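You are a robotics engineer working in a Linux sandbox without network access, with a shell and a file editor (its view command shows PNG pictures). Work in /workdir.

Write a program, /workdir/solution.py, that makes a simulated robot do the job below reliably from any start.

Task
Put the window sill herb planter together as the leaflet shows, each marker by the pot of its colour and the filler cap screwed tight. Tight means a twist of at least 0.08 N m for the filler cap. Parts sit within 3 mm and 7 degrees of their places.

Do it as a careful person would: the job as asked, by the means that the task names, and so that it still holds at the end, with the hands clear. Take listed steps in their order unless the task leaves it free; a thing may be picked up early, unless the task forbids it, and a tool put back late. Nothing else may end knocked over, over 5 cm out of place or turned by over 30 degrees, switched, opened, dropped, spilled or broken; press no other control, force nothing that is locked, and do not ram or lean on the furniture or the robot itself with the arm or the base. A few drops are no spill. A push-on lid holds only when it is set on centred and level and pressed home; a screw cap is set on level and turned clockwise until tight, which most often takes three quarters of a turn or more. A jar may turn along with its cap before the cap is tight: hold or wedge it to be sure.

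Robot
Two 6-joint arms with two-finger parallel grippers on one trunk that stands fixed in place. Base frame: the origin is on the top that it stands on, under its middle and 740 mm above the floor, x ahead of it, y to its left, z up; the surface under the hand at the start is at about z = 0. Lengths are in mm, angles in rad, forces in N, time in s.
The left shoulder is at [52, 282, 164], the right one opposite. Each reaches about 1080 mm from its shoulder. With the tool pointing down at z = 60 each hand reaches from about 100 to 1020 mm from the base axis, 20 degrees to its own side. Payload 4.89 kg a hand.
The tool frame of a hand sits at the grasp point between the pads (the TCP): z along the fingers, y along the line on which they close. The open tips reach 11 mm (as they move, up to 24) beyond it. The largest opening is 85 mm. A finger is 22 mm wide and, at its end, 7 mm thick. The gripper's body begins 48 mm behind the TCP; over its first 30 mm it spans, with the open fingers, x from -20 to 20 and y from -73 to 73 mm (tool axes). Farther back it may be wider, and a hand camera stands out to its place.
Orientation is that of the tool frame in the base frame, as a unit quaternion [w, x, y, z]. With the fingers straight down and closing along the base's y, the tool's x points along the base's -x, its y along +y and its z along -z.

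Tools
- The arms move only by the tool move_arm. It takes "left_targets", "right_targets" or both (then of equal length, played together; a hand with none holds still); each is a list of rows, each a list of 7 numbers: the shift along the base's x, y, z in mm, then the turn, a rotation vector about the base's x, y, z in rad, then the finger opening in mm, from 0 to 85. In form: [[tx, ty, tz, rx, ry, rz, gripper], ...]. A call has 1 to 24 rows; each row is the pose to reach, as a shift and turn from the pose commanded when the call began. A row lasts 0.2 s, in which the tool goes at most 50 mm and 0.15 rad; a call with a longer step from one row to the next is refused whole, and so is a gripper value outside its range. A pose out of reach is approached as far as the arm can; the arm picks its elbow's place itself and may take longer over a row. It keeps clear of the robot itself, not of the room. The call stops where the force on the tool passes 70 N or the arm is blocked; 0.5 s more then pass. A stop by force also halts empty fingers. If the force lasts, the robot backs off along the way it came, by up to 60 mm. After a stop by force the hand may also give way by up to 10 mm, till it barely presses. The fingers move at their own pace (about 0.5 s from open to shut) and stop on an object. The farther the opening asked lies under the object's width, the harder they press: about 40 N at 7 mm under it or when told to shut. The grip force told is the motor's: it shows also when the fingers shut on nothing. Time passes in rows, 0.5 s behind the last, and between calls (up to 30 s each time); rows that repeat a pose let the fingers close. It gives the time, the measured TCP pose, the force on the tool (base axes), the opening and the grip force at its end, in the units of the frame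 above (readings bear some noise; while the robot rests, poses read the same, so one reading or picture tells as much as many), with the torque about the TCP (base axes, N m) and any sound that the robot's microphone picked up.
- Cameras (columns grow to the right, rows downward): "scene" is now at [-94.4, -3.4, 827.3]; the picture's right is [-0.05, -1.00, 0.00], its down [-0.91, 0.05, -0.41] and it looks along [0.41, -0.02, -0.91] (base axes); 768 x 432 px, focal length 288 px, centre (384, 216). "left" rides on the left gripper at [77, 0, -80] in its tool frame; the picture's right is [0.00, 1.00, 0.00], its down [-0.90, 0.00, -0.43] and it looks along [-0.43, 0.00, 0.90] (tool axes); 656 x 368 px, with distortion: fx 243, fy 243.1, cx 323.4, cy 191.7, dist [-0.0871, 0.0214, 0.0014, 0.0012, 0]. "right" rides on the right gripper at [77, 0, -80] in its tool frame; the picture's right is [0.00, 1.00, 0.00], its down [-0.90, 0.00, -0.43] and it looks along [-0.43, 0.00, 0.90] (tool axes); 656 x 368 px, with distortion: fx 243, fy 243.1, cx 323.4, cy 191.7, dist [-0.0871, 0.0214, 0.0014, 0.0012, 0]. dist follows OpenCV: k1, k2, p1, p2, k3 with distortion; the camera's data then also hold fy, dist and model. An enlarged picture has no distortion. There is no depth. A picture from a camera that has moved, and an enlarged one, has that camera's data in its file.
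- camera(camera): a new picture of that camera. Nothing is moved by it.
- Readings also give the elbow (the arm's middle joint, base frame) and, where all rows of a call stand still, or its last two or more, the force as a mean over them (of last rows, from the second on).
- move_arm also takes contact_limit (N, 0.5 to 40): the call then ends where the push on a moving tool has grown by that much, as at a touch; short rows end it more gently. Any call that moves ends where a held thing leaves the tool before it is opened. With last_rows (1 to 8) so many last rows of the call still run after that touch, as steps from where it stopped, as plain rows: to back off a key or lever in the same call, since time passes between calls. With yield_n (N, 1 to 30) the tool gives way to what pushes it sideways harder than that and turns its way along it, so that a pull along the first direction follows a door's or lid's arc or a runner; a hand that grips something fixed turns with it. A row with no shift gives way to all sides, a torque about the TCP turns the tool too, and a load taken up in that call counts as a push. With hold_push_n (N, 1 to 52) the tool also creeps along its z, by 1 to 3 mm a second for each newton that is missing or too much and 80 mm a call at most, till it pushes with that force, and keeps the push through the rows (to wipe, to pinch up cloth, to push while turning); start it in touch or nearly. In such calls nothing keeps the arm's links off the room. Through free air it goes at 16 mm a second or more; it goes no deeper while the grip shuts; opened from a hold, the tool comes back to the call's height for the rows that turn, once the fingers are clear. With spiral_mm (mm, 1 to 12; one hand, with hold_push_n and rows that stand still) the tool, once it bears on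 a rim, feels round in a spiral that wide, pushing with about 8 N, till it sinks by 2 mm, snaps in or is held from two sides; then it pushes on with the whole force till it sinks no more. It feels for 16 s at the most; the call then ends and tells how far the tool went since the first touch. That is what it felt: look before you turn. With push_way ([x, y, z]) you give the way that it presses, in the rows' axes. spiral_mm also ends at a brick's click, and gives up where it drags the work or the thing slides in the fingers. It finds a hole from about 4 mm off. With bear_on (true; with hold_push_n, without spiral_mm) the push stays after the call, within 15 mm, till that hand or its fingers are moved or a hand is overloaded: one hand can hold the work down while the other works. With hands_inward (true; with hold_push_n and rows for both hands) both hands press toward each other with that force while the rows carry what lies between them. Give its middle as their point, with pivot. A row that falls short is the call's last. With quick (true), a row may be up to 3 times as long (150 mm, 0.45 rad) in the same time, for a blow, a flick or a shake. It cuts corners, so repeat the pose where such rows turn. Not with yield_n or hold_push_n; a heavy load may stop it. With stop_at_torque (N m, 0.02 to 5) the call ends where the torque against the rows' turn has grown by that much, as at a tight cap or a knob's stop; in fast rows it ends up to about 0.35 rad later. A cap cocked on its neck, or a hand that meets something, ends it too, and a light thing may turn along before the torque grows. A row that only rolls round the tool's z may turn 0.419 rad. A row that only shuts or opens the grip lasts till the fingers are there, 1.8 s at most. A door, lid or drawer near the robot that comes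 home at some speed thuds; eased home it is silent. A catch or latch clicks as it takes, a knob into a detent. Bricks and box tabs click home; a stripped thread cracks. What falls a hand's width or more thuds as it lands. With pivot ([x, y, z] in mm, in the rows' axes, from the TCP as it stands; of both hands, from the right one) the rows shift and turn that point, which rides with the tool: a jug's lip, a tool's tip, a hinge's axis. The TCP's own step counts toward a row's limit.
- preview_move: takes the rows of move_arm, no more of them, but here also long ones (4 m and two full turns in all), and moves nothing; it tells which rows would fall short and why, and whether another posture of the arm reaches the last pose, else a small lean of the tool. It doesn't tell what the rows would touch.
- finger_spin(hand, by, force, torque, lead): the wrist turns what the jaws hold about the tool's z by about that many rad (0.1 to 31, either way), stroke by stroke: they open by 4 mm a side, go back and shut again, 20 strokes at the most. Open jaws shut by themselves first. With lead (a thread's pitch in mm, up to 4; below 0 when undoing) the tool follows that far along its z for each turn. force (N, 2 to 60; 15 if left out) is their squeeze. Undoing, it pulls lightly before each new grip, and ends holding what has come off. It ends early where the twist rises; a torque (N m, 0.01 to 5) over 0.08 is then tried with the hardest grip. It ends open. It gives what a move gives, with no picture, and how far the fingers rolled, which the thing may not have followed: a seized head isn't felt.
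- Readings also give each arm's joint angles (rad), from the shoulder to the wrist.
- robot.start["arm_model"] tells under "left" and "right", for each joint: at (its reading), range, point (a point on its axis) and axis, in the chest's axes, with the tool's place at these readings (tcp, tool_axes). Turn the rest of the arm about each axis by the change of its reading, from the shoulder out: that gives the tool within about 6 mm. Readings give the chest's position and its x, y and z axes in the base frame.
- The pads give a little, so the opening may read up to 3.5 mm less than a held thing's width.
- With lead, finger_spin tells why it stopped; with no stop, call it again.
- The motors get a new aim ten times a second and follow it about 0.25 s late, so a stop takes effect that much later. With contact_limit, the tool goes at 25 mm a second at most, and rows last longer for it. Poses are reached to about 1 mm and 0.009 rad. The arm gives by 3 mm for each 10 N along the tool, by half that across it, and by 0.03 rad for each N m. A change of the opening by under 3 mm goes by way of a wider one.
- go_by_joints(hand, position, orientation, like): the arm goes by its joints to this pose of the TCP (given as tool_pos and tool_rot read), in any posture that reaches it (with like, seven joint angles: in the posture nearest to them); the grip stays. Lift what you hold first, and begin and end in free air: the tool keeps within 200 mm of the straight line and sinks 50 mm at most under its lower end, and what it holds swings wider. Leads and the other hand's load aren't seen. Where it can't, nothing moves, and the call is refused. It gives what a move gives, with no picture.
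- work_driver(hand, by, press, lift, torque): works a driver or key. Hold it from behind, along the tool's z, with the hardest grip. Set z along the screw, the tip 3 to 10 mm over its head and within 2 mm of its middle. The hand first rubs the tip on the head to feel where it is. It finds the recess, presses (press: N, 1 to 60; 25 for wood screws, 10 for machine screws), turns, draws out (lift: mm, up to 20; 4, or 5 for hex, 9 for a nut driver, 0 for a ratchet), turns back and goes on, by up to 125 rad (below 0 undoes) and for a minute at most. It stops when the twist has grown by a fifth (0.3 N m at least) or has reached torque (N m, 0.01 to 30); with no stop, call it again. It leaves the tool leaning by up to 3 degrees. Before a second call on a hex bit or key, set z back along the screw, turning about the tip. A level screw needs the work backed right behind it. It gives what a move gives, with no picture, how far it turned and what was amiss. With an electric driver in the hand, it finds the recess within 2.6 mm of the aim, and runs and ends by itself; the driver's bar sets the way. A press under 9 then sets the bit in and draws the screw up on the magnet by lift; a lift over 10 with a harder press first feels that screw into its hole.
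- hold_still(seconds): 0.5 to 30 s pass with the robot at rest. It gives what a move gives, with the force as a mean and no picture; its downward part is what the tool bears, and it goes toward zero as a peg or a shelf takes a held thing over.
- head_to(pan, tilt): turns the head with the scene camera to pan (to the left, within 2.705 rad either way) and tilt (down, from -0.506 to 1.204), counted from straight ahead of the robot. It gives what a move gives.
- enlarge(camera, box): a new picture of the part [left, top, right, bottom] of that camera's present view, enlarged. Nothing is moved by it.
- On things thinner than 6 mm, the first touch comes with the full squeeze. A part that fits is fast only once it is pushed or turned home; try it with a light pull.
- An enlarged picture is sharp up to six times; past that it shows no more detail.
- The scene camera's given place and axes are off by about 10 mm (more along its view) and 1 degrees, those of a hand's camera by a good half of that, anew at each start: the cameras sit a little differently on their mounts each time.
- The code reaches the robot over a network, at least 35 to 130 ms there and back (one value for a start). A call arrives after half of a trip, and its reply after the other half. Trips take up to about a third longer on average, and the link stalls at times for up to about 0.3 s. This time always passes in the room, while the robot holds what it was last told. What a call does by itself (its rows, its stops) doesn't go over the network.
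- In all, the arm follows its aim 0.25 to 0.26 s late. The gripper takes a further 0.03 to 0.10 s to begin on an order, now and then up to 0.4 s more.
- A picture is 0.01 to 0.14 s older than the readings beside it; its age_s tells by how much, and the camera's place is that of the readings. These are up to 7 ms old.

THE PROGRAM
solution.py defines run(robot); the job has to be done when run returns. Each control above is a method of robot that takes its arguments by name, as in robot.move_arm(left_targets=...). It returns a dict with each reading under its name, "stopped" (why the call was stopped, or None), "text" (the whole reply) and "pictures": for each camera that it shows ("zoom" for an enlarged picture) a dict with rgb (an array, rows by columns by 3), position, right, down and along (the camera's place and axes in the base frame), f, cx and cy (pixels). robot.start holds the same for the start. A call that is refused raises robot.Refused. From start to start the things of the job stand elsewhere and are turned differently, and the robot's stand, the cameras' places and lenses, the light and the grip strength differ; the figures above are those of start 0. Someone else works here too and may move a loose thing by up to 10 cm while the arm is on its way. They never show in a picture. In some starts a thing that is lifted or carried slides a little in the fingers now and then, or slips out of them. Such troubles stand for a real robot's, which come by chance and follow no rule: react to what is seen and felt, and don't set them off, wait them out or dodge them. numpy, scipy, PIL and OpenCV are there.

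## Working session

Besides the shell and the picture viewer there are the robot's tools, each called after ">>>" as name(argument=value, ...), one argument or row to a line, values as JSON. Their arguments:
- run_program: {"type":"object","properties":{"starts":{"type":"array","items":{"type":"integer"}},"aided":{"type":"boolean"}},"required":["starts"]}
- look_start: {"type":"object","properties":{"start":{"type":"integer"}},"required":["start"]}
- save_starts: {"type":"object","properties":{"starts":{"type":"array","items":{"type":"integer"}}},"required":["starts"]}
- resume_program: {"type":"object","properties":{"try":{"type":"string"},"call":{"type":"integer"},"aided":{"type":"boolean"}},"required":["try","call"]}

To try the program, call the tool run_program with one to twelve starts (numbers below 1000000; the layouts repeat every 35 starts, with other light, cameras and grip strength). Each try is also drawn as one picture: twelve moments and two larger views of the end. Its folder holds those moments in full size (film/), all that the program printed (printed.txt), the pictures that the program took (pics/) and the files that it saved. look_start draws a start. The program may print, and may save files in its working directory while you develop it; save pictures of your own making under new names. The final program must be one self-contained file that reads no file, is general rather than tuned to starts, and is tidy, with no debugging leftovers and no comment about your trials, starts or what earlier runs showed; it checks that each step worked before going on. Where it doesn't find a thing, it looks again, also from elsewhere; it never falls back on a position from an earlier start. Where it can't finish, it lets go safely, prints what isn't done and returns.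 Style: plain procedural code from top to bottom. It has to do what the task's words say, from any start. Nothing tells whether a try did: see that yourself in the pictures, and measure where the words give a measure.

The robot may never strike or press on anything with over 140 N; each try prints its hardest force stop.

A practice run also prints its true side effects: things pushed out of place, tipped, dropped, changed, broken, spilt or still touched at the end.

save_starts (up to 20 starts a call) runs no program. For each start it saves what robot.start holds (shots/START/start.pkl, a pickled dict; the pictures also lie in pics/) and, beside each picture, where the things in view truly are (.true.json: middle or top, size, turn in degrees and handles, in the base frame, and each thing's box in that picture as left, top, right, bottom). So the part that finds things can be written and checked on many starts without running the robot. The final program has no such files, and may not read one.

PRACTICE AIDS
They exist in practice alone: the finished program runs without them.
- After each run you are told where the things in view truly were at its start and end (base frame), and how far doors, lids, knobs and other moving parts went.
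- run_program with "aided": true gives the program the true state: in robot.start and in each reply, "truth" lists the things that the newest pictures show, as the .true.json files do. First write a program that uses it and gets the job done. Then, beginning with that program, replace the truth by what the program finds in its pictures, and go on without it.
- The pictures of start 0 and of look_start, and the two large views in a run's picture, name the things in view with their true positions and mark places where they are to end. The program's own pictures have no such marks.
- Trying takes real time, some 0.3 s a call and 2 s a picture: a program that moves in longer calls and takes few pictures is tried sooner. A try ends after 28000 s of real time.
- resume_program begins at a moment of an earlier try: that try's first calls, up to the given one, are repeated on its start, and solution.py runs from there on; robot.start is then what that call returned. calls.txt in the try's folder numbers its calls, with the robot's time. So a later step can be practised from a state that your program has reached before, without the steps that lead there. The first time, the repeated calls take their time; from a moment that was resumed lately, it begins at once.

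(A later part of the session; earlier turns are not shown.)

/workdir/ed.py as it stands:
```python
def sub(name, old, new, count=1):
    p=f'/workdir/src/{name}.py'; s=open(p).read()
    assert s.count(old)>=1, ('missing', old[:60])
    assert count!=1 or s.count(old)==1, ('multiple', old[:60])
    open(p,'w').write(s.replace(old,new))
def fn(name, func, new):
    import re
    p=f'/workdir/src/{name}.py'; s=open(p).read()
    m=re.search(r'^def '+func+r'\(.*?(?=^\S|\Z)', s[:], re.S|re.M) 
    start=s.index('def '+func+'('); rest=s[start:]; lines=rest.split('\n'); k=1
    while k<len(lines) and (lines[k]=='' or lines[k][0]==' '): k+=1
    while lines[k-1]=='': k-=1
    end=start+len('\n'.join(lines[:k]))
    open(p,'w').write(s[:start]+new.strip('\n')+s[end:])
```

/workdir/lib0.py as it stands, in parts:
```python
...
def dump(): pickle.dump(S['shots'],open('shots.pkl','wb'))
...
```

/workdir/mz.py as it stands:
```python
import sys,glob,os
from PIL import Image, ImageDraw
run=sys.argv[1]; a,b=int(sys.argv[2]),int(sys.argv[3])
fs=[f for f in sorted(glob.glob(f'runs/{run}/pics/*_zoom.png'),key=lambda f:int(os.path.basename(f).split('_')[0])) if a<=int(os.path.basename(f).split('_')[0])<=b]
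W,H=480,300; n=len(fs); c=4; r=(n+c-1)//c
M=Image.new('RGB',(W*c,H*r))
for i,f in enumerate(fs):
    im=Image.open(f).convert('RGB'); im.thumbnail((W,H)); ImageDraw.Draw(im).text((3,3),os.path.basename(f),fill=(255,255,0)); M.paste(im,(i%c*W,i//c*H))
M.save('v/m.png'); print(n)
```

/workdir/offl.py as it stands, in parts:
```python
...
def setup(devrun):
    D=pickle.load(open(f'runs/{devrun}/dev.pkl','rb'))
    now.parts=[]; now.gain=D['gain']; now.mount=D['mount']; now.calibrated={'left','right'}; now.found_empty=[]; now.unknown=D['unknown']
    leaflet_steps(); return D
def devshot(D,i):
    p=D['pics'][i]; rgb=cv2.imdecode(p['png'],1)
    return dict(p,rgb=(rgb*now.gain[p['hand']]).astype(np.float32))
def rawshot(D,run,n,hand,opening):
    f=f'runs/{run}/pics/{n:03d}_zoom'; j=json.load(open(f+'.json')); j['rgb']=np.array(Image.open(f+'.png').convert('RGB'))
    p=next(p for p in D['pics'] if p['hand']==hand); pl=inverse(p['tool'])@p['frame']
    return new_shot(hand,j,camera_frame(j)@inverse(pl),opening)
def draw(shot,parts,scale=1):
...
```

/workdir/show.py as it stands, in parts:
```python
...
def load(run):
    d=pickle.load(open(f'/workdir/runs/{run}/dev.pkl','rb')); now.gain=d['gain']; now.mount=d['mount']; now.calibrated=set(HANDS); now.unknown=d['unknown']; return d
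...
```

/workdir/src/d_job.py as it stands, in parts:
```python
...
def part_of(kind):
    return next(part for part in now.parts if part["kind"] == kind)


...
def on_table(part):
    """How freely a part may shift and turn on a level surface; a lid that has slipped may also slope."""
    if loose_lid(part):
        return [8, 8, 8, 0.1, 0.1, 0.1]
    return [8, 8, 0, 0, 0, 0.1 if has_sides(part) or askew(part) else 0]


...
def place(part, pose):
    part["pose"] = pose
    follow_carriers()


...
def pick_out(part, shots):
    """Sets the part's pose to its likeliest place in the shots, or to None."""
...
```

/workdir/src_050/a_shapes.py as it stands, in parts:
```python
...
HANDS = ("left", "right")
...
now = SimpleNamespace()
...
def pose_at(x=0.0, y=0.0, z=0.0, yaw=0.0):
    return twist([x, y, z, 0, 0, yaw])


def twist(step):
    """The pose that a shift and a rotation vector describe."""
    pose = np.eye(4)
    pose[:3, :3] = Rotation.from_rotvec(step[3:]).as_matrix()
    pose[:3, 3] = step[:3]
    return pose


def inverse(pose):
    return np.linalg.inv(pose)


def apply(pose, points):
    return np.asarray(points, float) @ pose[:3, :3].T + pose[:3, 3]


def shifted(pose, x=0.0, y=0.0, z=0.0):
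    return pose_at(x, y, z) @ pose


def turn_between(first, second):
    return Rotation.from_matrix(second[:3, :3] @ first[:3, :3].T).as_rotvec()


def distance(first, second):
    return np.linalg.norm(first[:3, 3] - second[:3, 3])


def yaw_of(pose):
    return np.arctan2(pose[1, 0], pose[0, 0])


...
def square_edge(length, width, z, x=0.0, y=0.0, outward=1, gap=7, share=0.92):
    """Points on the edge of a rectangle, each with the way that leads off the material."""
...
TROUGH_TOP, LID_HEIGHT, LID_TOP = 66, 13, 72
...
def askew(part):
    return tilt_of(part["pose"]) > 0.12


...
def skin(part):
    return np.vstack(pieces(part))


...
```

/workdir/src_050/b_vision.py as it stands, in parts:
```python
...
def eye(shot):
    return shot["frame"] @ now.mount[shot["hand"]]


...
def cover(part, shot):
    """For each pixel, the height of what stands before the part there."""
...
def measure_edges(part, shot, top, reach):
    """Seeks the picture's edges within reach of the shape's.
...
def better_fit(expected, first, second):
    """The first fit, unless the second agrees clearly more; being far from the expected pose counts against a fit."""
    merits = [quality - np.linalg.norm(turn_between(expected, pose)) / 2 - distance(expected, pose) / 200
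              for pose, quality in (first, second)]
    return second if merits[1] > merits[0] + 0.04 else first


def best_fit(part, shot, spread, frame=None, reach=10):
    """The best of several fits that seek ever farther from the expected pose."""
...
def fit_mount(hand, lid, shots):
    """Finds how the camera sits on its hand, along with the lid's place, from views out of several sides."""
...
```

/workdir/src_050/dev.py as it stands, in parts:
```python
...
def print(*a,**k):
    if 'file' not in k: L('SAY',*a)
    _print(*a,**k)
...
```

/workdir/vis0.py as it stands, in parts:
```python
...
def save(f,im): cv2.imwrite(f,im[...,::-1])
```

View /workdir/v/m.png

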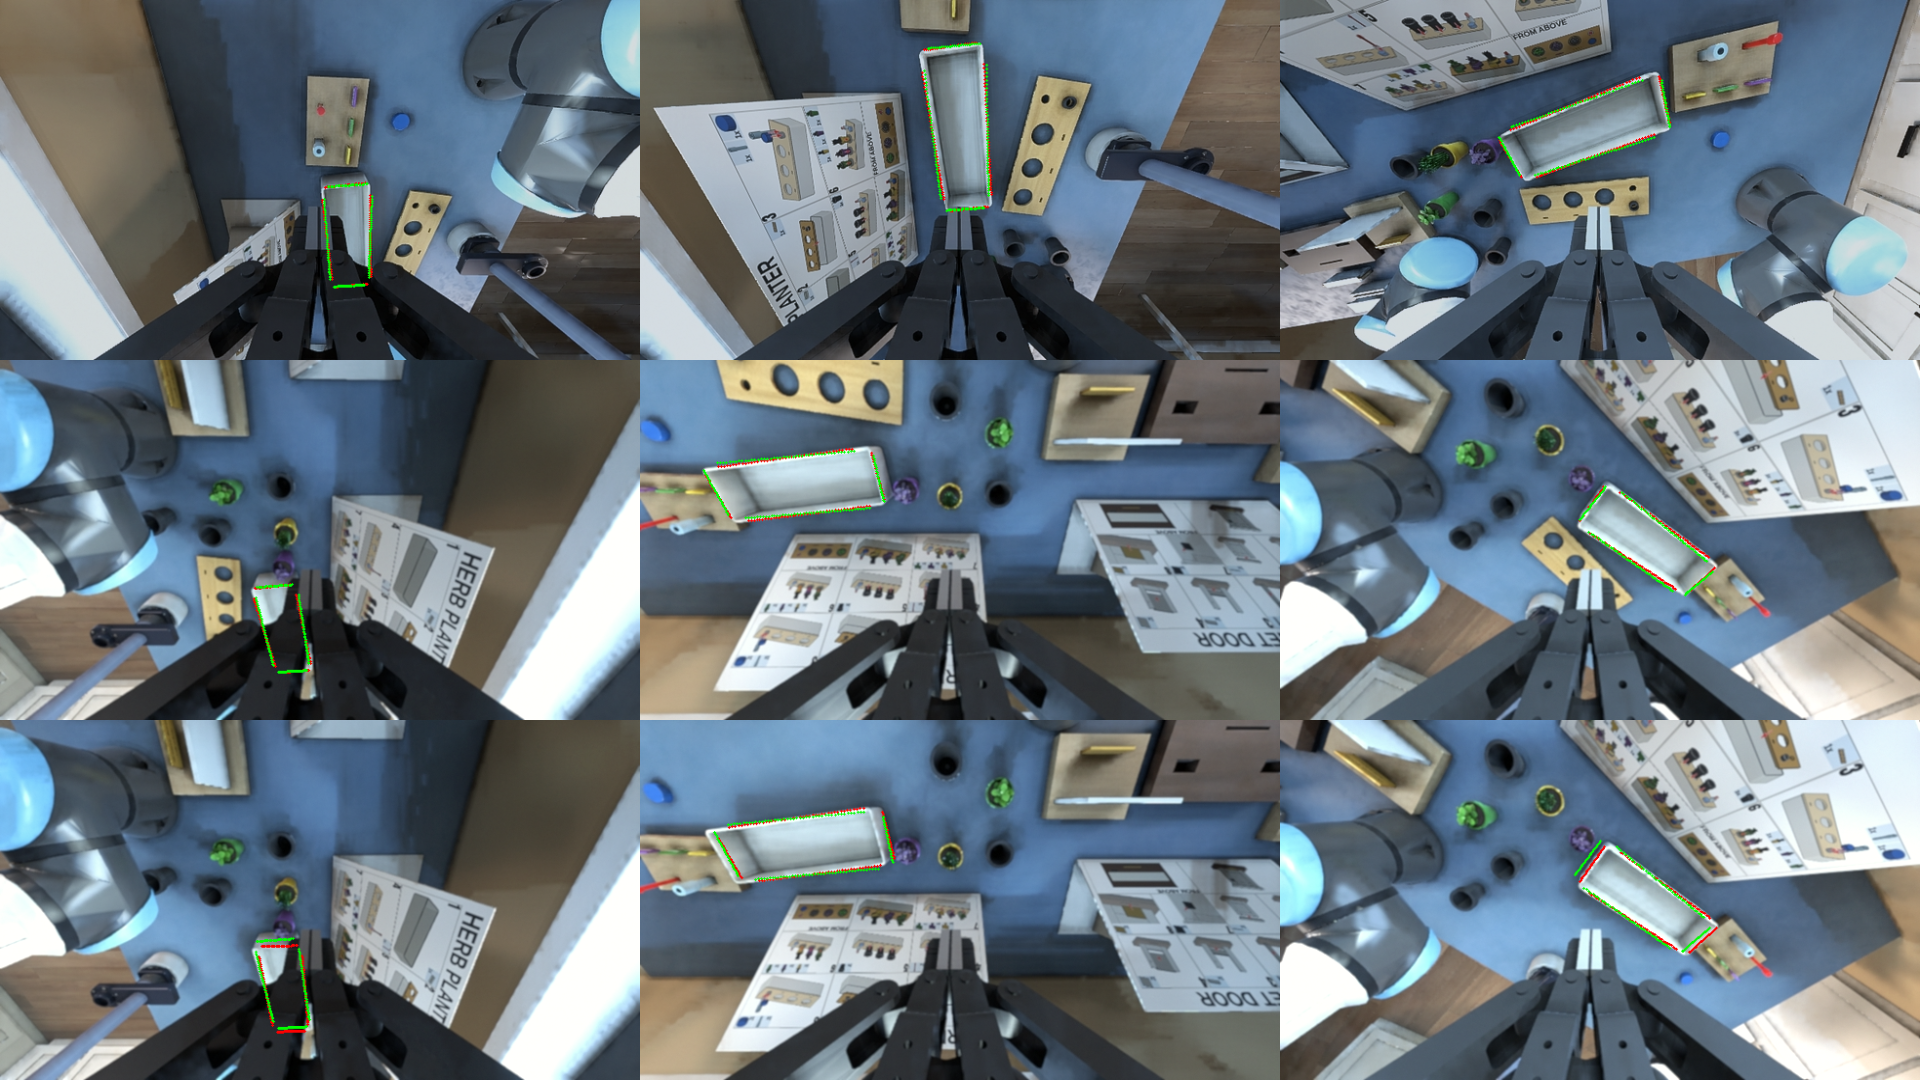

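```bash
cd /workdir && cat > t_tr2.py <<'E'
from offl import *
D=setup('052_start31'); run='051_start31'
print({h:m[:3,3] for h,m in now.mount.items()})
lid=part_of('lid'); tr=part_of('trough')
now.mount={h:np.eye(4) for h in HANDS}; now.calibrated=set()
first=[rawshot(D,run,n,h,0) for n,h in ((16,'right'),(20,'right'),(23,'right'),(30,'left'),(34,'left'),(38,'left'))]
pick_out(lid,first); print(lid['pose'][:3,3])
for h,ns in (('left',(43,45,48)),('right',(54,57,59))):
    q=fit_mount(h,lid,[rawshot(D,run,n,h,0) for n in ns]); now.calibrated.add(h); print(h,q,now.mount[h][:3,3],turn_between(np.eye(4),now.mount[h])*1000,lid['pose'][:3,3])
place(lid,None)
for p in now.parts:
    if p['carrier'] is None: pick_out(p,first); print(p['kind'],p['pose'][:3,3],np.degrees(yaw_of(p['pose'])))
true=pose_at(325,-34,0,np.radians(-83))
s=rawshot(D,run,73,'right',30.4)
pose,q=best_fit(dict(lid,self=lid,pose=shifted(lid['pose'],z=30)),s,[3,3,5,.05,.08,.05],None,7); off=inverse(s['tool'])@pose; print('hold',q)
ims=[]
seen=tr['pose']
for n in (82,103,146,189):
    s=rawshot(D,run,n,'right',30.4); lid['pose']=s['tool']@off
    print(n,s['tool'][:3,3])
    for st in (seen,true@pose_at(x=-18.5)):
        tr['pose']=st
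        p,q=best_fit(tr,s,on_table(tr),None,14); print('   ',(inverse(true)@p)[:2,3],round(q,2))
        ims.append(draw(s,[(dict(tr,pose=p),(255,0,0)),(lid,(0,255,0))]))
ims=[cv2.resize(i,(800,int(800*ims[0].shape[0]/ims[0].shape[1]))) for i in ims]
Image.fromarray(np.vstack([np.hstack(ims[k:k+2]) for k in (0,2)])).save('v/m.png')
E
python3 t_tr2.py
```

```text
{'left': array([ 2.59,  2.82, -6.96]), 'right': array([-1.24,  2.97,  0.28])}
[153.69   1.91  13.  ]
left 0.8305084745762712 [ 2.31  2.71 -6.82] [-0.76  8.32 -5.05] [151.28  11.22  13.  ]
right 0.8592233009708737 [-1.29  2.69  0.33] [-17.13   1.47 -10.83] [150.11  11.33  13.  ]
lid [149.19  11.83  13.  ] -97.1993624368266
trough [323.02 -33.01  -0.  ] 97.43871184870301
holder [ 365.45 -294.81   -0.  ] -91.75347601098201
cap [ 232.25 -301.53   -0.  ] -5.904989134884652e-11
chives pot [341.86 242.69   0.  ] 1.0494441823618883e-10
sage pot [328.94 161.07  -0.  ] 7.052327593523889e-11
basil pot [232.33 325.44  -0.  ] 9.275046009395377e-11
cup [334.53 335.58   0.  ] 6.995193513724426e-11
cup [186.84 236.99  -0.  ] 2.9419065011057767e-11
cup [ 68.59 262.86  -0.  ] -2.411674075422797e-10
hold 0.9532710280373832
82 [361.26 -36.99 209.47]
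    [-0.37 -1.9 ] 0.49
    [-18.5   -1.34] 0.64
103 [359.72 -19.25 210.79]
    [-0.65 -2.  ] 0.47
    [-18.5   -1.44] 0.63
146 [357.05 -20.48 209.53]
    [-0.43 -1.94] 0.21
    [-18.5   -1.38] 0.66
189 [357.14 -19.55 208.45]
    [-0.36 -1.98] 0.96
    [-0.36 -1.98] 0.96
```

View /workdir/v/m.png

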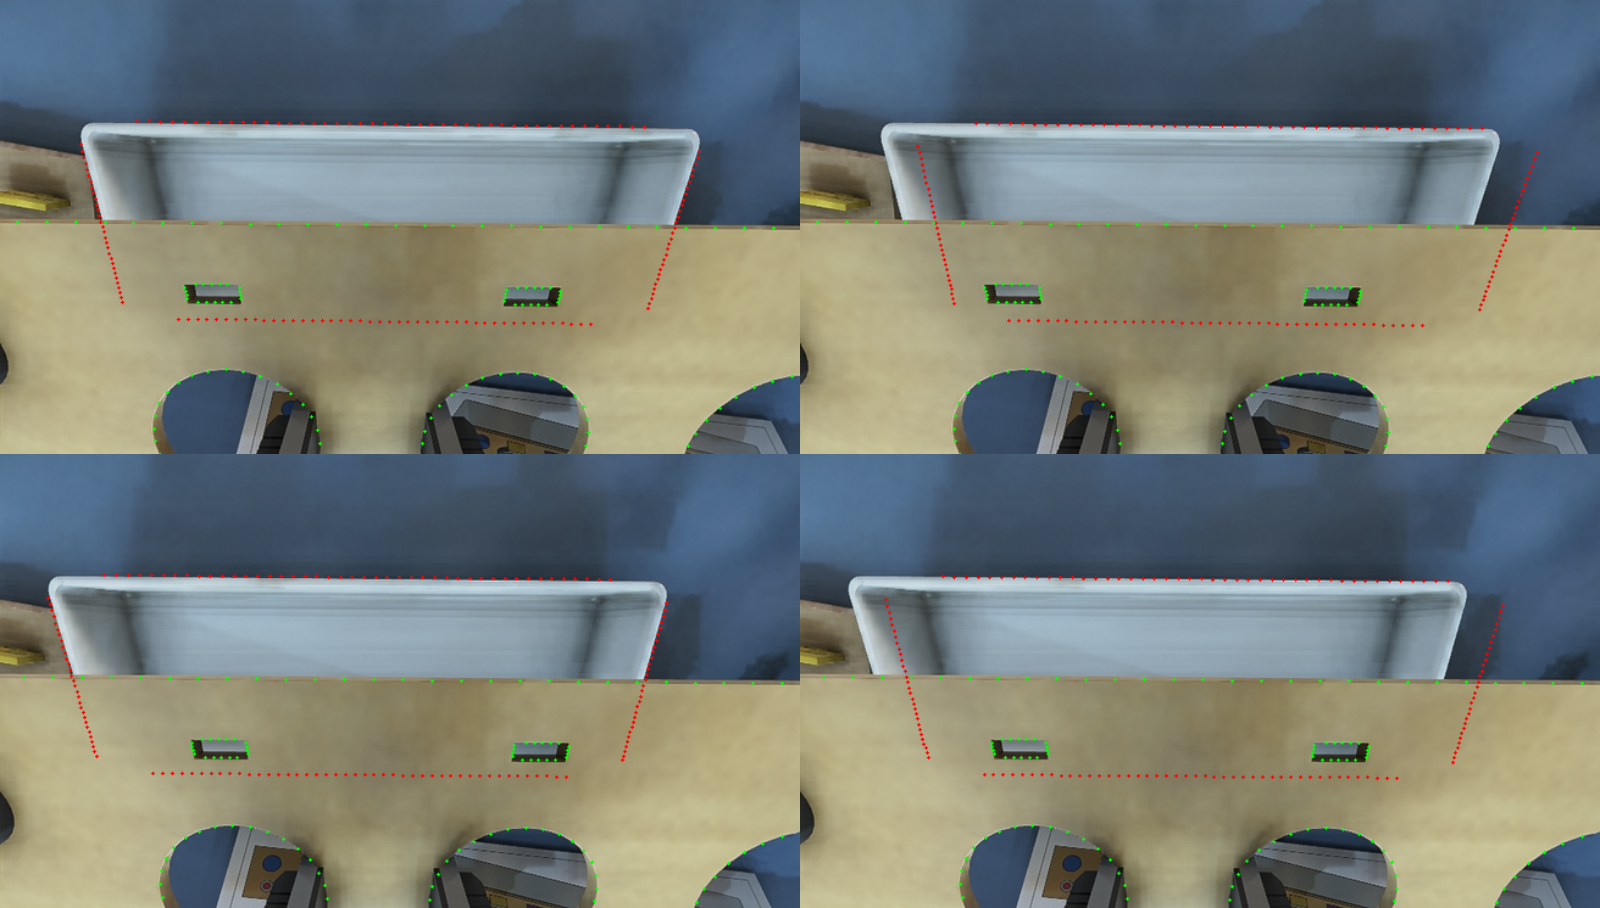

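```bash
cd /workdir && cat > t_tr3.py <<'E'
from offl import *
import re
cases=[]
for run in sorted(os.listdir('runs')):
    if run[:3]<'037' or not os.path.exists(f'runs/{run}/dev.pkl'): continue
    try: D=setup(run)
    except Exception as e: continue
    for f in D['fits']:
        if f['kind']=='trough' and f['tag']=='look':
            t=[t for t in f['truth'] if t['name']=='planter trough']
            cases.append(dict(run=run,shot=devshot(D,f['shot']),mount=D['mount'],parts=f['parts'],init=f['init'],pose=f['pose'],qs=f['qs'],true=t[0] if t else None))
    sv=D.get('surveys') or []
pickle.dump(cases,open('trough_cases.pkl','wb')); print(len(cases))
E
python3 t_tr3.py
cat > t_tr4.py <<'E'
from offl import *
cases=pickle.load(open('trough_cases.pkl','rb')); setup('052_start31')
tr=part_of('trough')
for c in cases:
    now.mount=c['mount']
    for p,q in zip(now.parts,c['parts']): p.update(pose=q['pose'],seated=q['seated'])
    if c['pose'] is None or c['true'] is None: continue
    s=c['shot']; pts,n,miss,px,iv=measure_edges(tr,s,cover(tr,s),2.5)
    loc=apply(inverse(tr['pose']),pts); end=abs(loc[:,0])>149; out=np.where(end[:,None],np.sign(loc[:,:1])*[1,0,0],np.sign(loc[:,1:2])*[0,1,0])@tr['pose'][:3,:3].T
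    d=-miss/(n*out).sum(1)
    print(c['run'],s['hand'][0],'q %.2f'%max(c['qs']),'n',iv,'ends %.2f %.2f long %.2f'%(np.median(d[end&(loc[:,0]>0)]),np.median(d[end&(loc[:,0]<0)]),np.median(d[~end])),'miss %.2f'%np.median(miss),'err',(inverse(tr['pose'])@pose_at(*c['true']['centre']))[:2,3]*np.sign(np.sin(yaw_of(tr['pose']))))
E
python3 t_tr4.py
```

```text
57
037_start20 r q 1.00 n 71 ends -0.50 -0.50 long -0.40 miss 0.40 err [ 0.67 -1.45]
037_start3520 r q 0.99 n 74 ends -0.48 -0.47 long -0.38 miss 0.40 err [ 0.52 -0.84]
038_start0 r q 1.00 n 68 ends -0.70 -0.68 long -0.54 miss 0.54 err [0.31 0.34]
038_start1 r q 1.00 n 71 ends -0.24 -0.26 long -0.19 miss 0.19 err [ 0.1  -1.29]
038_start13 l q 0.20 n 70 ends nan nan long nan miss nan err [-549.81  -30.47]
038_start13 l q 1.00 n 75 ends -0.46 -0.44 long -0.36 miss 0.36 err [1.34 0.15]
038_start14 r q 1.00 n 65 ends -0.39 -0.35 long -0.28 miss 0.31 err [ 0.1  -0.23]
038_start3 l q 0.19 n 67 ends nan 2.21 long nan miss -1.84 err [-129.92 -429.93]
038_start3 l q 1.00 n 68 ends -0.69 -0.68 long -0.53 miss 0.54 err [ 0.91 -0.89]
038_start4 r q 1.00 n 68 ends -0.65 -0.62 long -0.50 miss 0.51 err [0.41 0.42]
038_start4 l q 0.00 n 72 ends nan nan long -1.37 miss 1.37 err [-559.44 -113.03]
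038_start4 l q 1.00 n 72 ends -0.63 -0.60 long -0.46 miss 0.49 err [1.22 0.18]
038_start7 l q 1.00 n 74 ends -0.59 -0.58 long -0.47 miss 0.48 err [-0.15  0.44]
038_start8 r q 1.00 n 73 ends -0.54 -0.52 long -0.41 miss 0.42 err [ 0.46 -0.75]
038_start8 l q 0.18 n 70 ends nan 1.77 long nan miss -1.48 err [-173.1  -428.95]
038_start8 l q 1.00 n 69 ends -0.50 -0.50 long -0.39 miss 0.39 err [-0.16  0.09]
039_start13 r q 1.00 n 76 ends -0.24 -0.21 long -0.17 miss 0.18 err [-0.47  0.67]
039_start20 r q 1.00 n 70 ends -0.32 -0.34 long -0.25 miss 0.26 err [ 0.11 -1.81]
039_start4 r q 1.00 n 67 ends -0.51 -0.48 long -0.39 miss 0.40 err [0.38 0.93]
039_start4 r q 1.00 n 67 ends -0.60 -0.56 long -0.46 miss 0.46 err [0.48 0.71]
039_start5 r q 1.00 n 77 ends -0.41 -0.37 long -0.31 miss 0.31 err [-0.95 -0.38]
041_start25 r q 1.00 n 76 ends -0.58 -0.57 long -0.43 miss 0.46 err [0.46 0.03]
047_start11 r q 1.00 n 69 ends -0.38 -0.39 long -0.29 miss 0.29 err [-0.24 -1.03]
047_start17 l q 1.00 n 76 ends -0.66 -0.67 long -0.51 miss 0.52 err [0.39 0.12]
047_start25 l q 1.00 n 75 ends -0.40 -0.40 long -0.31 miss 0.33 err [-0.24 -0.76]
047_start9 r q 1.00 n 70 ends -0.42 -0.37 long -0.32 miss 0.32 err [ 0.93 -2.06]
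048_start70 r q 1.00 n 66 ends -0.54 -0.52 long -0.42 miss 0.43 err [ 0.87 -0.55]
048_start71 r q 0.96 n 73 ends -0.68 -0.63 long -0.51 miss 0.52 err [-0.2  -0.12]
048_start72 r q 1.00 n 77 ends -0.39 -0.39 long -0.33 miss 0.33 err [ 1.08 -0.32]
048_start73 l q 1.00 n 74 ends -0.33 -0.34 long -0.26 miss 0.27 err [-0.28 -1.25]
048_start74 r q 1.00 n 79 ends -0.14 -0.13 long -0.11 miss 0.11 err [-0.97 -0.39]
048_start75 r q 1.00 n 68 ends -0.60 -0.58 long -0.46 miss 0.48 err [-0.72 -1.03]
048_start76 l q 0.99 n 68 ends -0.77 -0.74 long -0.58 miss 0.59 err [-0.29 -1.  ]
048_start77 l q 1.00 n 71 ends -0.35 -0.33 long -0.26 miss 0.27 err [-0.76 -0.57]
048_start78 r q 1.00 n 72 ends -0.49 -0.43 long -0.34 miss 0.36 err [-0.14 -0.82]
048_start79 r q 1.00 n 68 ends -0.24 -0.22 long -0.20 miss 0.20 err [-0.53 -0.23]
049_start72 r q 0.96 n 74 ends -0.78 -0.74 long -0.59 miss 0.60 err [ 0.42 -0.87]
049_start74 r q 0.81 n 78 ends -0.86 -0.81 long -0.64 miss 0.65 err [-0.44 -0.97]
049_start80 r q 1.00 n 68 ends -0.21 -0.19 long -0.16 miss 0.16 err [-0.17  0.28]
049_start81 r q 1.00 n 70 ends -0.60 -0.62 long -0.48 miss 0.48 err [-0.69 -0.75]
049_start82 l q 1.00 n 66 ends -0.54 -0.53 long -0.42 miss 0.43 err [-0.68 -1.58]
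049_start83 r q 0.67 n 73 ends -0.89 -0.83 long -0.65 miss 0.67 err [-0.73 -0.5 ]
049_start84 r q 1.00 n 72 ends -0.61 -0.60 long -0.47 miss 0.49 err [-0.79  0.38]
049_start85 r q 1.00 n 74 ends -0.50 -0.45 long -0.36 miss 0.37 err [-0.76 -0.08]
049_start86 l q 0.99 n 97 ends -0.53 -0.50 long -0.39 miss 0.40 err [1.1  1.84]
049_start87 l q 1.00 n 78 ends -0.35 -0.35 long -0.27 miss 0.27 err [ 0.65 -1.04]
050_start88 r q 1.00 n 69 ends -0.59 -0.76 long -0.50 miss 0.52 err [ 0.68 -1.09]
050_start89 r q 1.00 n 69 ends -0.36 -0.32 long -0.28 miss 0.28 err [ 0.66 -0.2 ]
050_start90 r q 1.00 n 71 ends -0.61 -0.57 long -0.46 miss 0.47 err [ 0.67 -1.45]
050_start91 r q 1.00 n 69 ends -0.38 -0.38 long -0.32 miss 0.32 err [-0.38 -1.01]
050_start92 r q 1.00 n 73 ends -0.27 -0.25 long -0.19 miss 0.19 err [0.02 0.  ]
050_start93 r q 1.00 n 72 ends -0.68 -0.63 long -0.51 miss 0.53 err [ 0.81 -0.37]
050_start94 r q 1.00 n 70 ends -0.59 -0.58 long -0.45 miss 0.47 err [0.78 0.44]
050_start95 r q 1.00 n 71 ends -0.43 -0.39 long -0.33 miss 0.33 err [0.45 0.38]
050_start96 r q 1.00 n 66 ends -0.43 -0.41 long -0.33 miss 0.34 err [-0.62 -0.62]
050_start97 r q 1.00 n 80 ends -0.38 -0.38 long -0.28 miss 0.29 err [0.41 0.16]
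052_start31 r q 0.94 n 71 ends -0.79 -0.77 long -0.61 miss 0.62 err [-0.54 -1.79]
numpy/_core/fromnumeric.py:3860: RuntimeWarning: Mean of empty slice.
  return _methods._mean(a, axis=axis, dtype=dtype,
numpy/_core/_methods.py:144: RuntimeWarning: invalid value encountered in scalar divide
  ret = ret.dtype.type(ret / rcount)
```

```bash
cd /workdir && ls runs/051_start31/pics | grep png | tr '\n' ' ' | sed 's/_zoom.png//g' | cut -c 200-; python3 mz.py 051_start31 370 560
```

```text
1 188 189 199 204 206 215 216 226 227 234 241 257 258 263 265 276 277 289 290 295 297 306 307 317 318 326 329 337 338 350 351 356 361 364 368 374 377 380 387 389 397 398 409 410 414 418 432 438 441 444 451 454 457 463 465 473 474 484 485 491 493 501 502 513 514 520 522 530 531 541 542 547 549 559 560 570 571 578 581 590 591 602 603 608 610 620 621 631 632 637 639 647 648 657 658 
40
```

View /workdir/v/m.png

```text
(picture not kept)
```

```bash
cd /workdir && cat > t_cup.py <<'E'
from offl import *
D=setup('052_start31'); run='051_start31'
now.mount={'left':twist([2.31,2.71,-6.82,-.00076,.00832,-.00505]),'right':twist([-1.29,2.69,.33,-.01713,.00147,-.01083])}
cup=[p for p in now.parts if p['kind']=='cup'][1]
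ims=[]
for n,h,o in ((356,'left',68),(361,'left',68),(414,'left',85),(418,'left',85),(432,'right',85),(463,'left',68)):
    s=rawshot(D,run,n,h,o); print(n,s['tool'][:3,3],s['rgb'].shape)
    for st in (pose_at(190,237),pose_at(186.8,237)):
        cup['pose']=st
        p,q=best_fit(cup,s,on_table(cup),None,14); print('    ',p[:3,3],round(q,2))
    ims.append(draw(s,[(dict(cup,pose=p),(255,0,0))]))
ims=[cv2.resize(i,(640,400)) for i in ims]
Image.fromarray(np.vstack([np.hstack(ims[k:k+3]) for k in (0,3)])).save('v/m.png')
E
python3 t_cup.py; grep -E "cup" runs/052_start31/dev.txt | cut -c1-200
```

```text
356 [188.58 236.51 134.26] (373, 656, 3)
     [190.38 237.29   0.  ] 0.68
     [189.63 237.19  -0.  ] 0.25
361 [ 399.57 -298.92  379.4 ] (373, 656, 3)
     [190. 237.   0.] 0.0
     [186.8 237.    0. ] 0.0
414 [153.28 238.05 174.08] (373, 656, 3)
     [190.22 237.39  -0.  ] 0.76
     [190.25 237.39  -0.  ] 0.79
418 [184.99 208.91 174.85] (373, 656, 3)
     [190.24 237.07  -0.  ] 0.62
     [190.24 237.08  -0.  ] 0.62
432 [214.06 237.48 174.99] (373, 656, 3)
     [186.75 243.49  -0.  ] 0.41
     [186.5  243.57  -0.  ] 0.44
463 [189.46 235.24 134.12] (373, 656, 3)
     [189.95 237.14  -0.  ] 0.88
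     [189.95 237.14  -0.  ] 0.88
[37 79s]  found cup err [-2.   0.4] dfoot -0.0 tilt 0.0/0 true [337.0, 336.0, 30.0]
[37 79s]  found cup err [-2.7  0.3] dfoot -0.0 tilt 0.0/0 true [190.0, 237.0, 30.0]
[37 79s]  found cup err [-3.2  0.7] dfoot -0.0 tilt 0.0/0 true [72.0, 263.0, 30.0]
[136 301s] INSTALL cup
[137 307s]  plan cup [335.  336.4   0. ] left (0, 0, 52) yaw 43 lean 0
[139 310s]   look l cup OK [0.66] moved [ 2.8 -0.6 -0. ] err [ 0.8 -0.2] dfoot -0.0 tilt 0.0/0 true [337.0, 336.0, 30.0] # 44
[142 313s]   look l cup OK [0.75] moved [ 0.2 -0.3  0. ] err [ 1.  -0.5] dfoot -0.0 tilt 0.0/0 true [337.0, 336.0, 30.0] # 45
[147 323s]   hold cup [0.89] w 51.4 moved [-0.3  1.2 -0.1] err [-0.1 -0.2] dfoot 0.5 tilt 1.2/0 true [341.0, -79.0, 128.0] # 46
[158 337s]   look l cup OK [0.83] moved [-0.1  0.1 -2.6] err [1.9 0.3] dfoot -1.7 tilt 0.3/0 true [340.0, -79.0, 57.0] # 49
[158 337s] INSTALL cup
[158 337s]  plan cup [187.3 237.3  -0. ] left (0, 0, 52) yaw 80 lean -0.26
[160 342s]   look l cup OK [0.69] moved [ 3.  0. -0.] err [0.2 0.3] dfoot -0.0 tilt 0.0/0 true [190.0, 237.0, 30.0] # 50
[162 344s]   look l cup OK [0.6] moved [ 0.2  0.1 -0. ] err [0.4 0.5] dfoot -0.0 tilt 0.0/0 true [190.0, 237.0, 30.0] # 51
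[169 357s]   hold cup [0.83] w 51.6 moved [-0.9  1.2  1. ] err [-0.1  0.5] dfoot 0.1 tilt 1.0/0 true [332.0, -4.0, 134.0] # 52
[179 370s]   look l cup OK [0.83] moved [-0.1  0.2 -2.4] err [1.2 0.2] dfoot -1.5 tilt 0.4/0 true [331.0, -3.0, 57.0] # 55
[179 370s] INSTALL cup
[179 370s]  plan cup [ 68.8 263.7  -0. ] left (0, 0, 52) yaw -87 lean 0.44
[181 377s]   look l cup OK [0.84] moved [ 3.4 -0.9  0. ] err [ 0.2 -0.1] dfoot -0.0 tilt 0.0/0 true [72.0, 263.0, 30.0] # 56
[183 379s]   look l cup OK [0.85] moved [ 0.  0. -0.] err [ 0.2 -0.1] dfoot -0.0 tilt 0.0/0 true [72.0, 263.0, 30.0] # 57
[191 393s]   hold cup [0.66, 0.66, 0.66, 0.66, 0.66, 0.49, 0.48, 0.34, 0.66, 0.32, 0.67, 0.66, 0.66, 0.66, 0.66] w 50.2 moved [ 0.7  0.5 -1. ] err [0.8 0.6] dfoot -0.9 tilt 0.3/0 true [322.0, 72.0, 13
[201 409s]   look l cup OK [0.84] moved [-0.1 -0.2 -1.3] err [ 1.1 -0.1] dfoot -0.6 tilt 0.9/0 true [322.0, 72.0, 57.0] # 61
```

View /workdir/v/m.png

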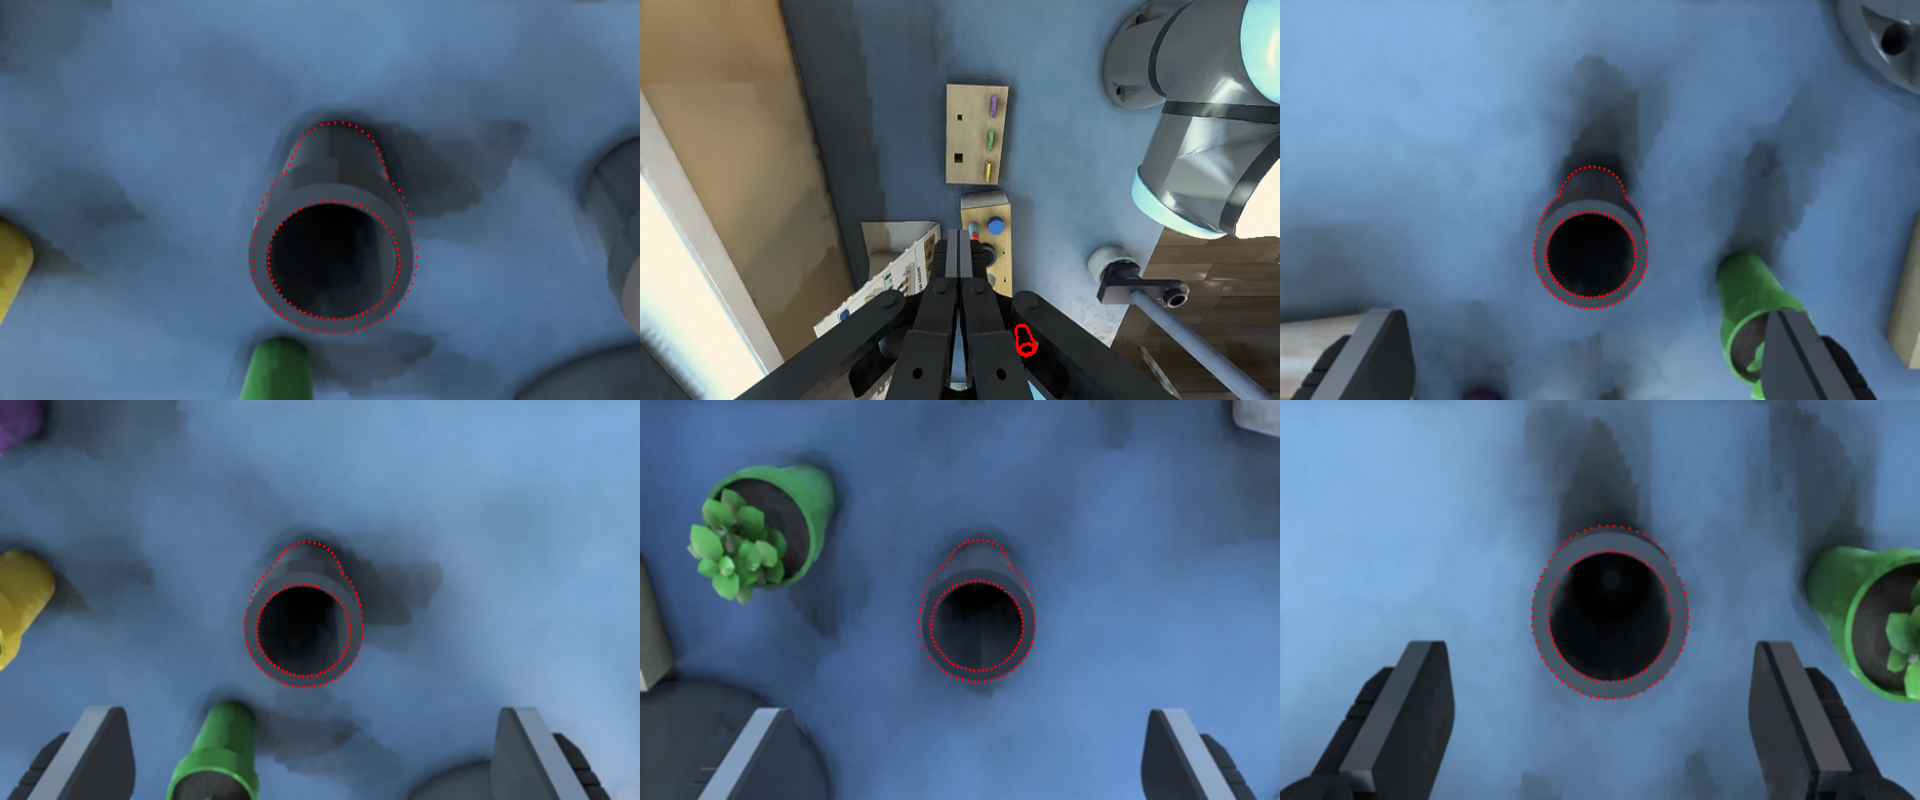

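```bash
cd /workdir && cp -r src src_052 && cat > p1.py <<'E'
from ed import sub, fn
sub('a_shapes','edges=(square_edge(300, 100, TROUGH_TOP, share=0.8), "bright")','edges=(square_edge(299, 99, TROUGH_TOP, share=0.8), "bright")')
sub('b_vision','''def best_attitude(part, shots):''','''def wide_fit(part, shot, spread):
    """The best fit of a part that rests on something, sought also from beside its pose where it agrees badly.

    A fit may stick on a false edge, and the trough's long sides match at any shift along them."""
    pose, best = part["pose"], best_fit(part, shot, spread, reach=14)
    starts = [shifted(pose, x, y) for x in (-2.5, 2.5) for y in (-2.5, 2.5)]
    if part["kind"] == "trough":
        starts = [pose @ pose_at(x=x) for x in (-12, 12, -24, 24)]
    for start in starts if best[1] < 0.8 else ():
        best = better_fit(pose, best, best_fit(dict(part, self=part, pose=start), shot, spread, reach=7))
    return best


def best_attitude(part, shots):''')
E
python3 p1.py
cat > t_look.py <<'E'
from offl import *
import multiprocessing as mp
NAME={'trough':'planter trough','lid':'planter lid','holder':'parts holder','cap':'filler cap','tube':'gauge tube','stick':'float stick','cup':'wick cup'}
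def err(part,pose,truth):
    ts=[t for t in truth if t['name']==NAME.get(part['kind'],part['kind'])]
    if not ts: return -1
    pts=skin(dict(kind=part['kind'],pose=pose)); c=(pts.min(0)+pts.max(0))/2
    return min(np.linalg.norm((np.array(t['centre'])-c)[:2]) for t in ts)
def one(run):
    D=setup(run); out=[]
    for f in D['fits']:
        if f['tag']!='look' or f['init'] is None: continue
        for p,q in zip(now.parts,f['parts']): p.update(pose=q['pose'],seated=q['seated'])
        part=now.parts[f['index']]; part['pose']=f['init']
        if part['kind'] not in('lid','trough') and f['init'][2,3]>15 and not askew(part): continue
        if part['kind']=='lid' and max(f['qs'])>0.8: continue
        s=devshot(D,f['shot'])
        a=best_fit(part,s,on_table(part),None,14); b=wide_fit(part,s,on_table(part))
        out.append((run,f['shot'],part['kind'],a[1],err(part,a[0],f['truth']),b[1],err(part,b[0],f['truth']),distance(b[0],f['init'])))
    return out
if __name__=='__main__':
    runs=[r for r in sorted(os.listdir('runs')) if r[:3]>='037' and os.path.exists(f'runs/{r}/dev.pkl')]
    with mp.Pool(2) as P: R=sum(P.map(one,runs,1),[])
    pickle.dump(R,open('look_eval.pkl','wb'))
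    for k in sorted({r[2] for r in R}):
        v=[r for r in R if r[2]==k and 0<=r[4]<5]
        print(k,len(v),'old q',np.percentile([r[3] for r in v],[0,2,10,50]),'new q',np.percentile([r[5] for r in v],[0,2,10,50]),'err old',np.percentile([r[4] for r in v],[50,95,100]),'new',np.percentile([r[6] for r in v],[50,95,100]))
    for r in R:
        if not 0<=r[4]<5 or r[6]>r[4]+0.7: print(r[:3],np.array(r[3:]))
E
time OMP_NUM_THREADS=1 python3 t_look.py
```

```text
basil marker 82 old q [0.77 0.79 0.88 0.92] new q [0.77 0.8  0.88 0.92] err old [0.86 1.46 1.84] new [0.86 1.46 1.84]
basil pot 82 old q [0.76 0.76 0.8  0.83] new q [0.76 0.76 0.8  0.83] err old [0.93 1.35 1.45] new [0.93 1.35 1.45]
cap 86 old q [0.64 0.74 0.82 0.94] new q [0.64 0.74 0.82 0.94] err old [0.97 1.72 3.13] new [0.97 1.72 3.13]
chives marker 84 old q [0.85 0.88 0.9  0.93] new q [0.85 0.88 0.9  0.93] err old [0.79 1.63 2.22] new [0.79 1.63 2.22]
chives pot 82 old q [0.83 0.84 0.85 0.88] new q [0.83 0.84 0.85 0.88] err old [0.92 1.52 1.85] new [0.92 1.52 1.85]
cup 250 old q [0.58 0.61 0.71 0.82] new q [0.58 0.61 0.71 0.82] err old [0.96 1.51 2.35] new [0.96 1.51 2.35]
lid 91 old q [0.66 0.66 0.73 0.77] new q [0.66 0.68 0.73 0.77] err old [0.89 1.79 3.39] new [0.91 1.88 3.39]
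sage marker 82 old q [0.75 0.81 0.88 0.93] new q [0.75 0.82 0.88 0.93] err old [0.68 1.29 2.22] new [0.68 1.29 2.22]
sage pot 82 old q [0.77 0.8  0.82 0.88] new q [0.77 0.8  0.82 0.88] err old [0.86 1.61 1.87] new [0.86 1.61 1.87]
stick 82 old q [0.88 0.9  0.91 0.95] new q [0.88 0.9  0.91 0.95] err old [0.96 1.68 1.86] new [0.96 1.68 1.86]
trough 53 old q [1. 1. 1. 1.] new q [1. 1. 1. 1.] err old [1.03 1.93 2.36] new [1.03 1.93 2.36]
tube 82 old q [0.63 0.7  0.73 0.77] new q [0.63 0.7  0.73 0.77] err old [0.75 1.45 2.36] new [0.75 1.45 2.36]
('037_start20', 19, 'lid') [  0.25 209.76   0.25 209.76   3.71]
('037_start20', 20, 'lid') [  0.29 205.21   0.29 205.21   3.74]
('037_start20', 21, 'lid') [  0.14 208.71   0.23 209.29   1.74]
('037_start20', 41, 'lid') [0.28 7.44 0.28 7.44 6.26]
('037_start20', 79, 'lid') [  0.25 923.87   0.25 923.87   4.87]
('038_start0', 19, 'lid') [  0.15 115.14   0.23 116.37   4.87]
('038_start0', 20, 'lid') [  0.18 112.6    0.25 118.29   3.63]
('038_start0', 21, 'lid') [  0.17 113.44   0.22 119.35   4.33]
('038_start1', 19, 'lid') [  0.24 143.15   0.24 143.15   4.41]
('038_start1', 20, 'lid') [  0.24 143.8    0.24 143.8    3.01]
('038_start1', 21, 'lid') [  0.27 143.68   0.27 143.68   3.84]
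('038_start13', 19, 'lid') [ 0.18 18.56  0.18 18.56  7.23]
('038_start13', 20, 'lid') [ 0.19 18.23  0.19 18.23  5.19]
('038_start13', 21, 'lid') [ 0.23 16.85  0.23 16.85  5.44]
('038_start13', 44, 'trough') [  0.2  547.     0.2  547.    21.48]
('038_start14', 22, 'lid') [  0.16 199.32   0.24 200.03   4.48]
('038_start14', 23, 'lid') [  0.28 196.24   0.28 196.24   4.6 ]
('038_start14', 24, 'lid') [  0.33 197.15   0.33 197.15   4.04]
('038_start3', 19, 'lid') [ 0.06 39.99  0.06 39.99  0.07]
('038_start3', 20, 'lid') [ 0.05 42.49  0.18 36.79  3.38]
('038_start3', 21, 'lid') [ 0.2  37.14  0.2  37.14  5.27]
('038_start3', 32, 'trough') [  0.19 452.36   0.19 452.36   7.3 ]
('038_start4', 21, 'lid') [ 0.11 27.12  0.11 27.12  0.52]
('038_start4', 22, 'lid') [ 0.14 28.29  0.14 28.29  1.81]
('038_start4', 23, 'lid') [ 0.21 37.52  0.21 37.52 10.93]
('038_start4', 34, 'trough') [  0.   570.75   0.   570.75   0.  ]
('038_start7', 19, 'lid') [  0.15 162.23   0.22 156.93   5.31]
('038_start7', 20, 'lid') [  0.18 160.32   0.26 164.3    3.8 ]
('038_start7', 21, 'lid') [  0.23 162.38   0.23 162.38   1.68]
('038_start8', 21, 'lid') [ 0.17 22.66  0.17 22.66  0.53]
('038_start8', 22, 'lid') [ 0.2  22.69  0.2  22.69  0.8 ]
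('038_start8', 23, 'lid') [ 0.21 22.74  0.21 22.74  0.81]
('038_start8', 34, 'trough') [  0.17 466.88   0.56 436.7   27.98]
('039_start13', 19, 'lid') [  0.14 121.18   0.23 120.19   4.24]
('039_start13', 20, 'lid') [  0.14 121.63   0.24 120.9    2.15]
('039_start13', 21, 'lid') [  0.15 121.52   0.24 119.02   4.83]
('039_start4', 21, 'lid') [ 0.09 22.83  0.16 24.08  2.84]
('039_start4', 22, 'lid') [ 0.25 32.75  0.25 32.75 10.69]
('039_start4', 23, 'lid') [ 0.17 22.62  0.17 22.62  0.76]
('039_start4', 37, 'cap') [ 0.   92.15  0.   92.15  0.  ]
('047_start11', 17, 'lid') [ 0.03 71.65  0.03 71.65  4.64]
('047_start25', 17, 'lid') [ 0.47 80.96  0.47 80.96 26.2 ]
('047_start25', 18, 'lid') [  0.16 115.9    0.16 115.9    7.88]
('048_start70', 71, 'lid') [0.66 0.76 0.71 2.14 1.98]
('048_start72', 23, 'cap') [ 0.   55.98  0.   55.98  0.  ]
('049_start72', 51, 'cup') [ 0.04 88.65  0.04 88.65  2.76]
('049_start80', 51, 'cup') [ 0.   87.27  0.   87.27  0.  ]
('049_start82', 17, 'lid') [ 0.02 59.89  0.02 59.89  2.57]
('050_start94', 45, 'cup') [ 0.   97.05  0.   97.05  0.  ]
('050_start97', 57, 'cup') [ 0.   66.72  0.   66.72  0.  ]
real	3m48.662s
user	7m14.497s
sys	0m1.063s
```

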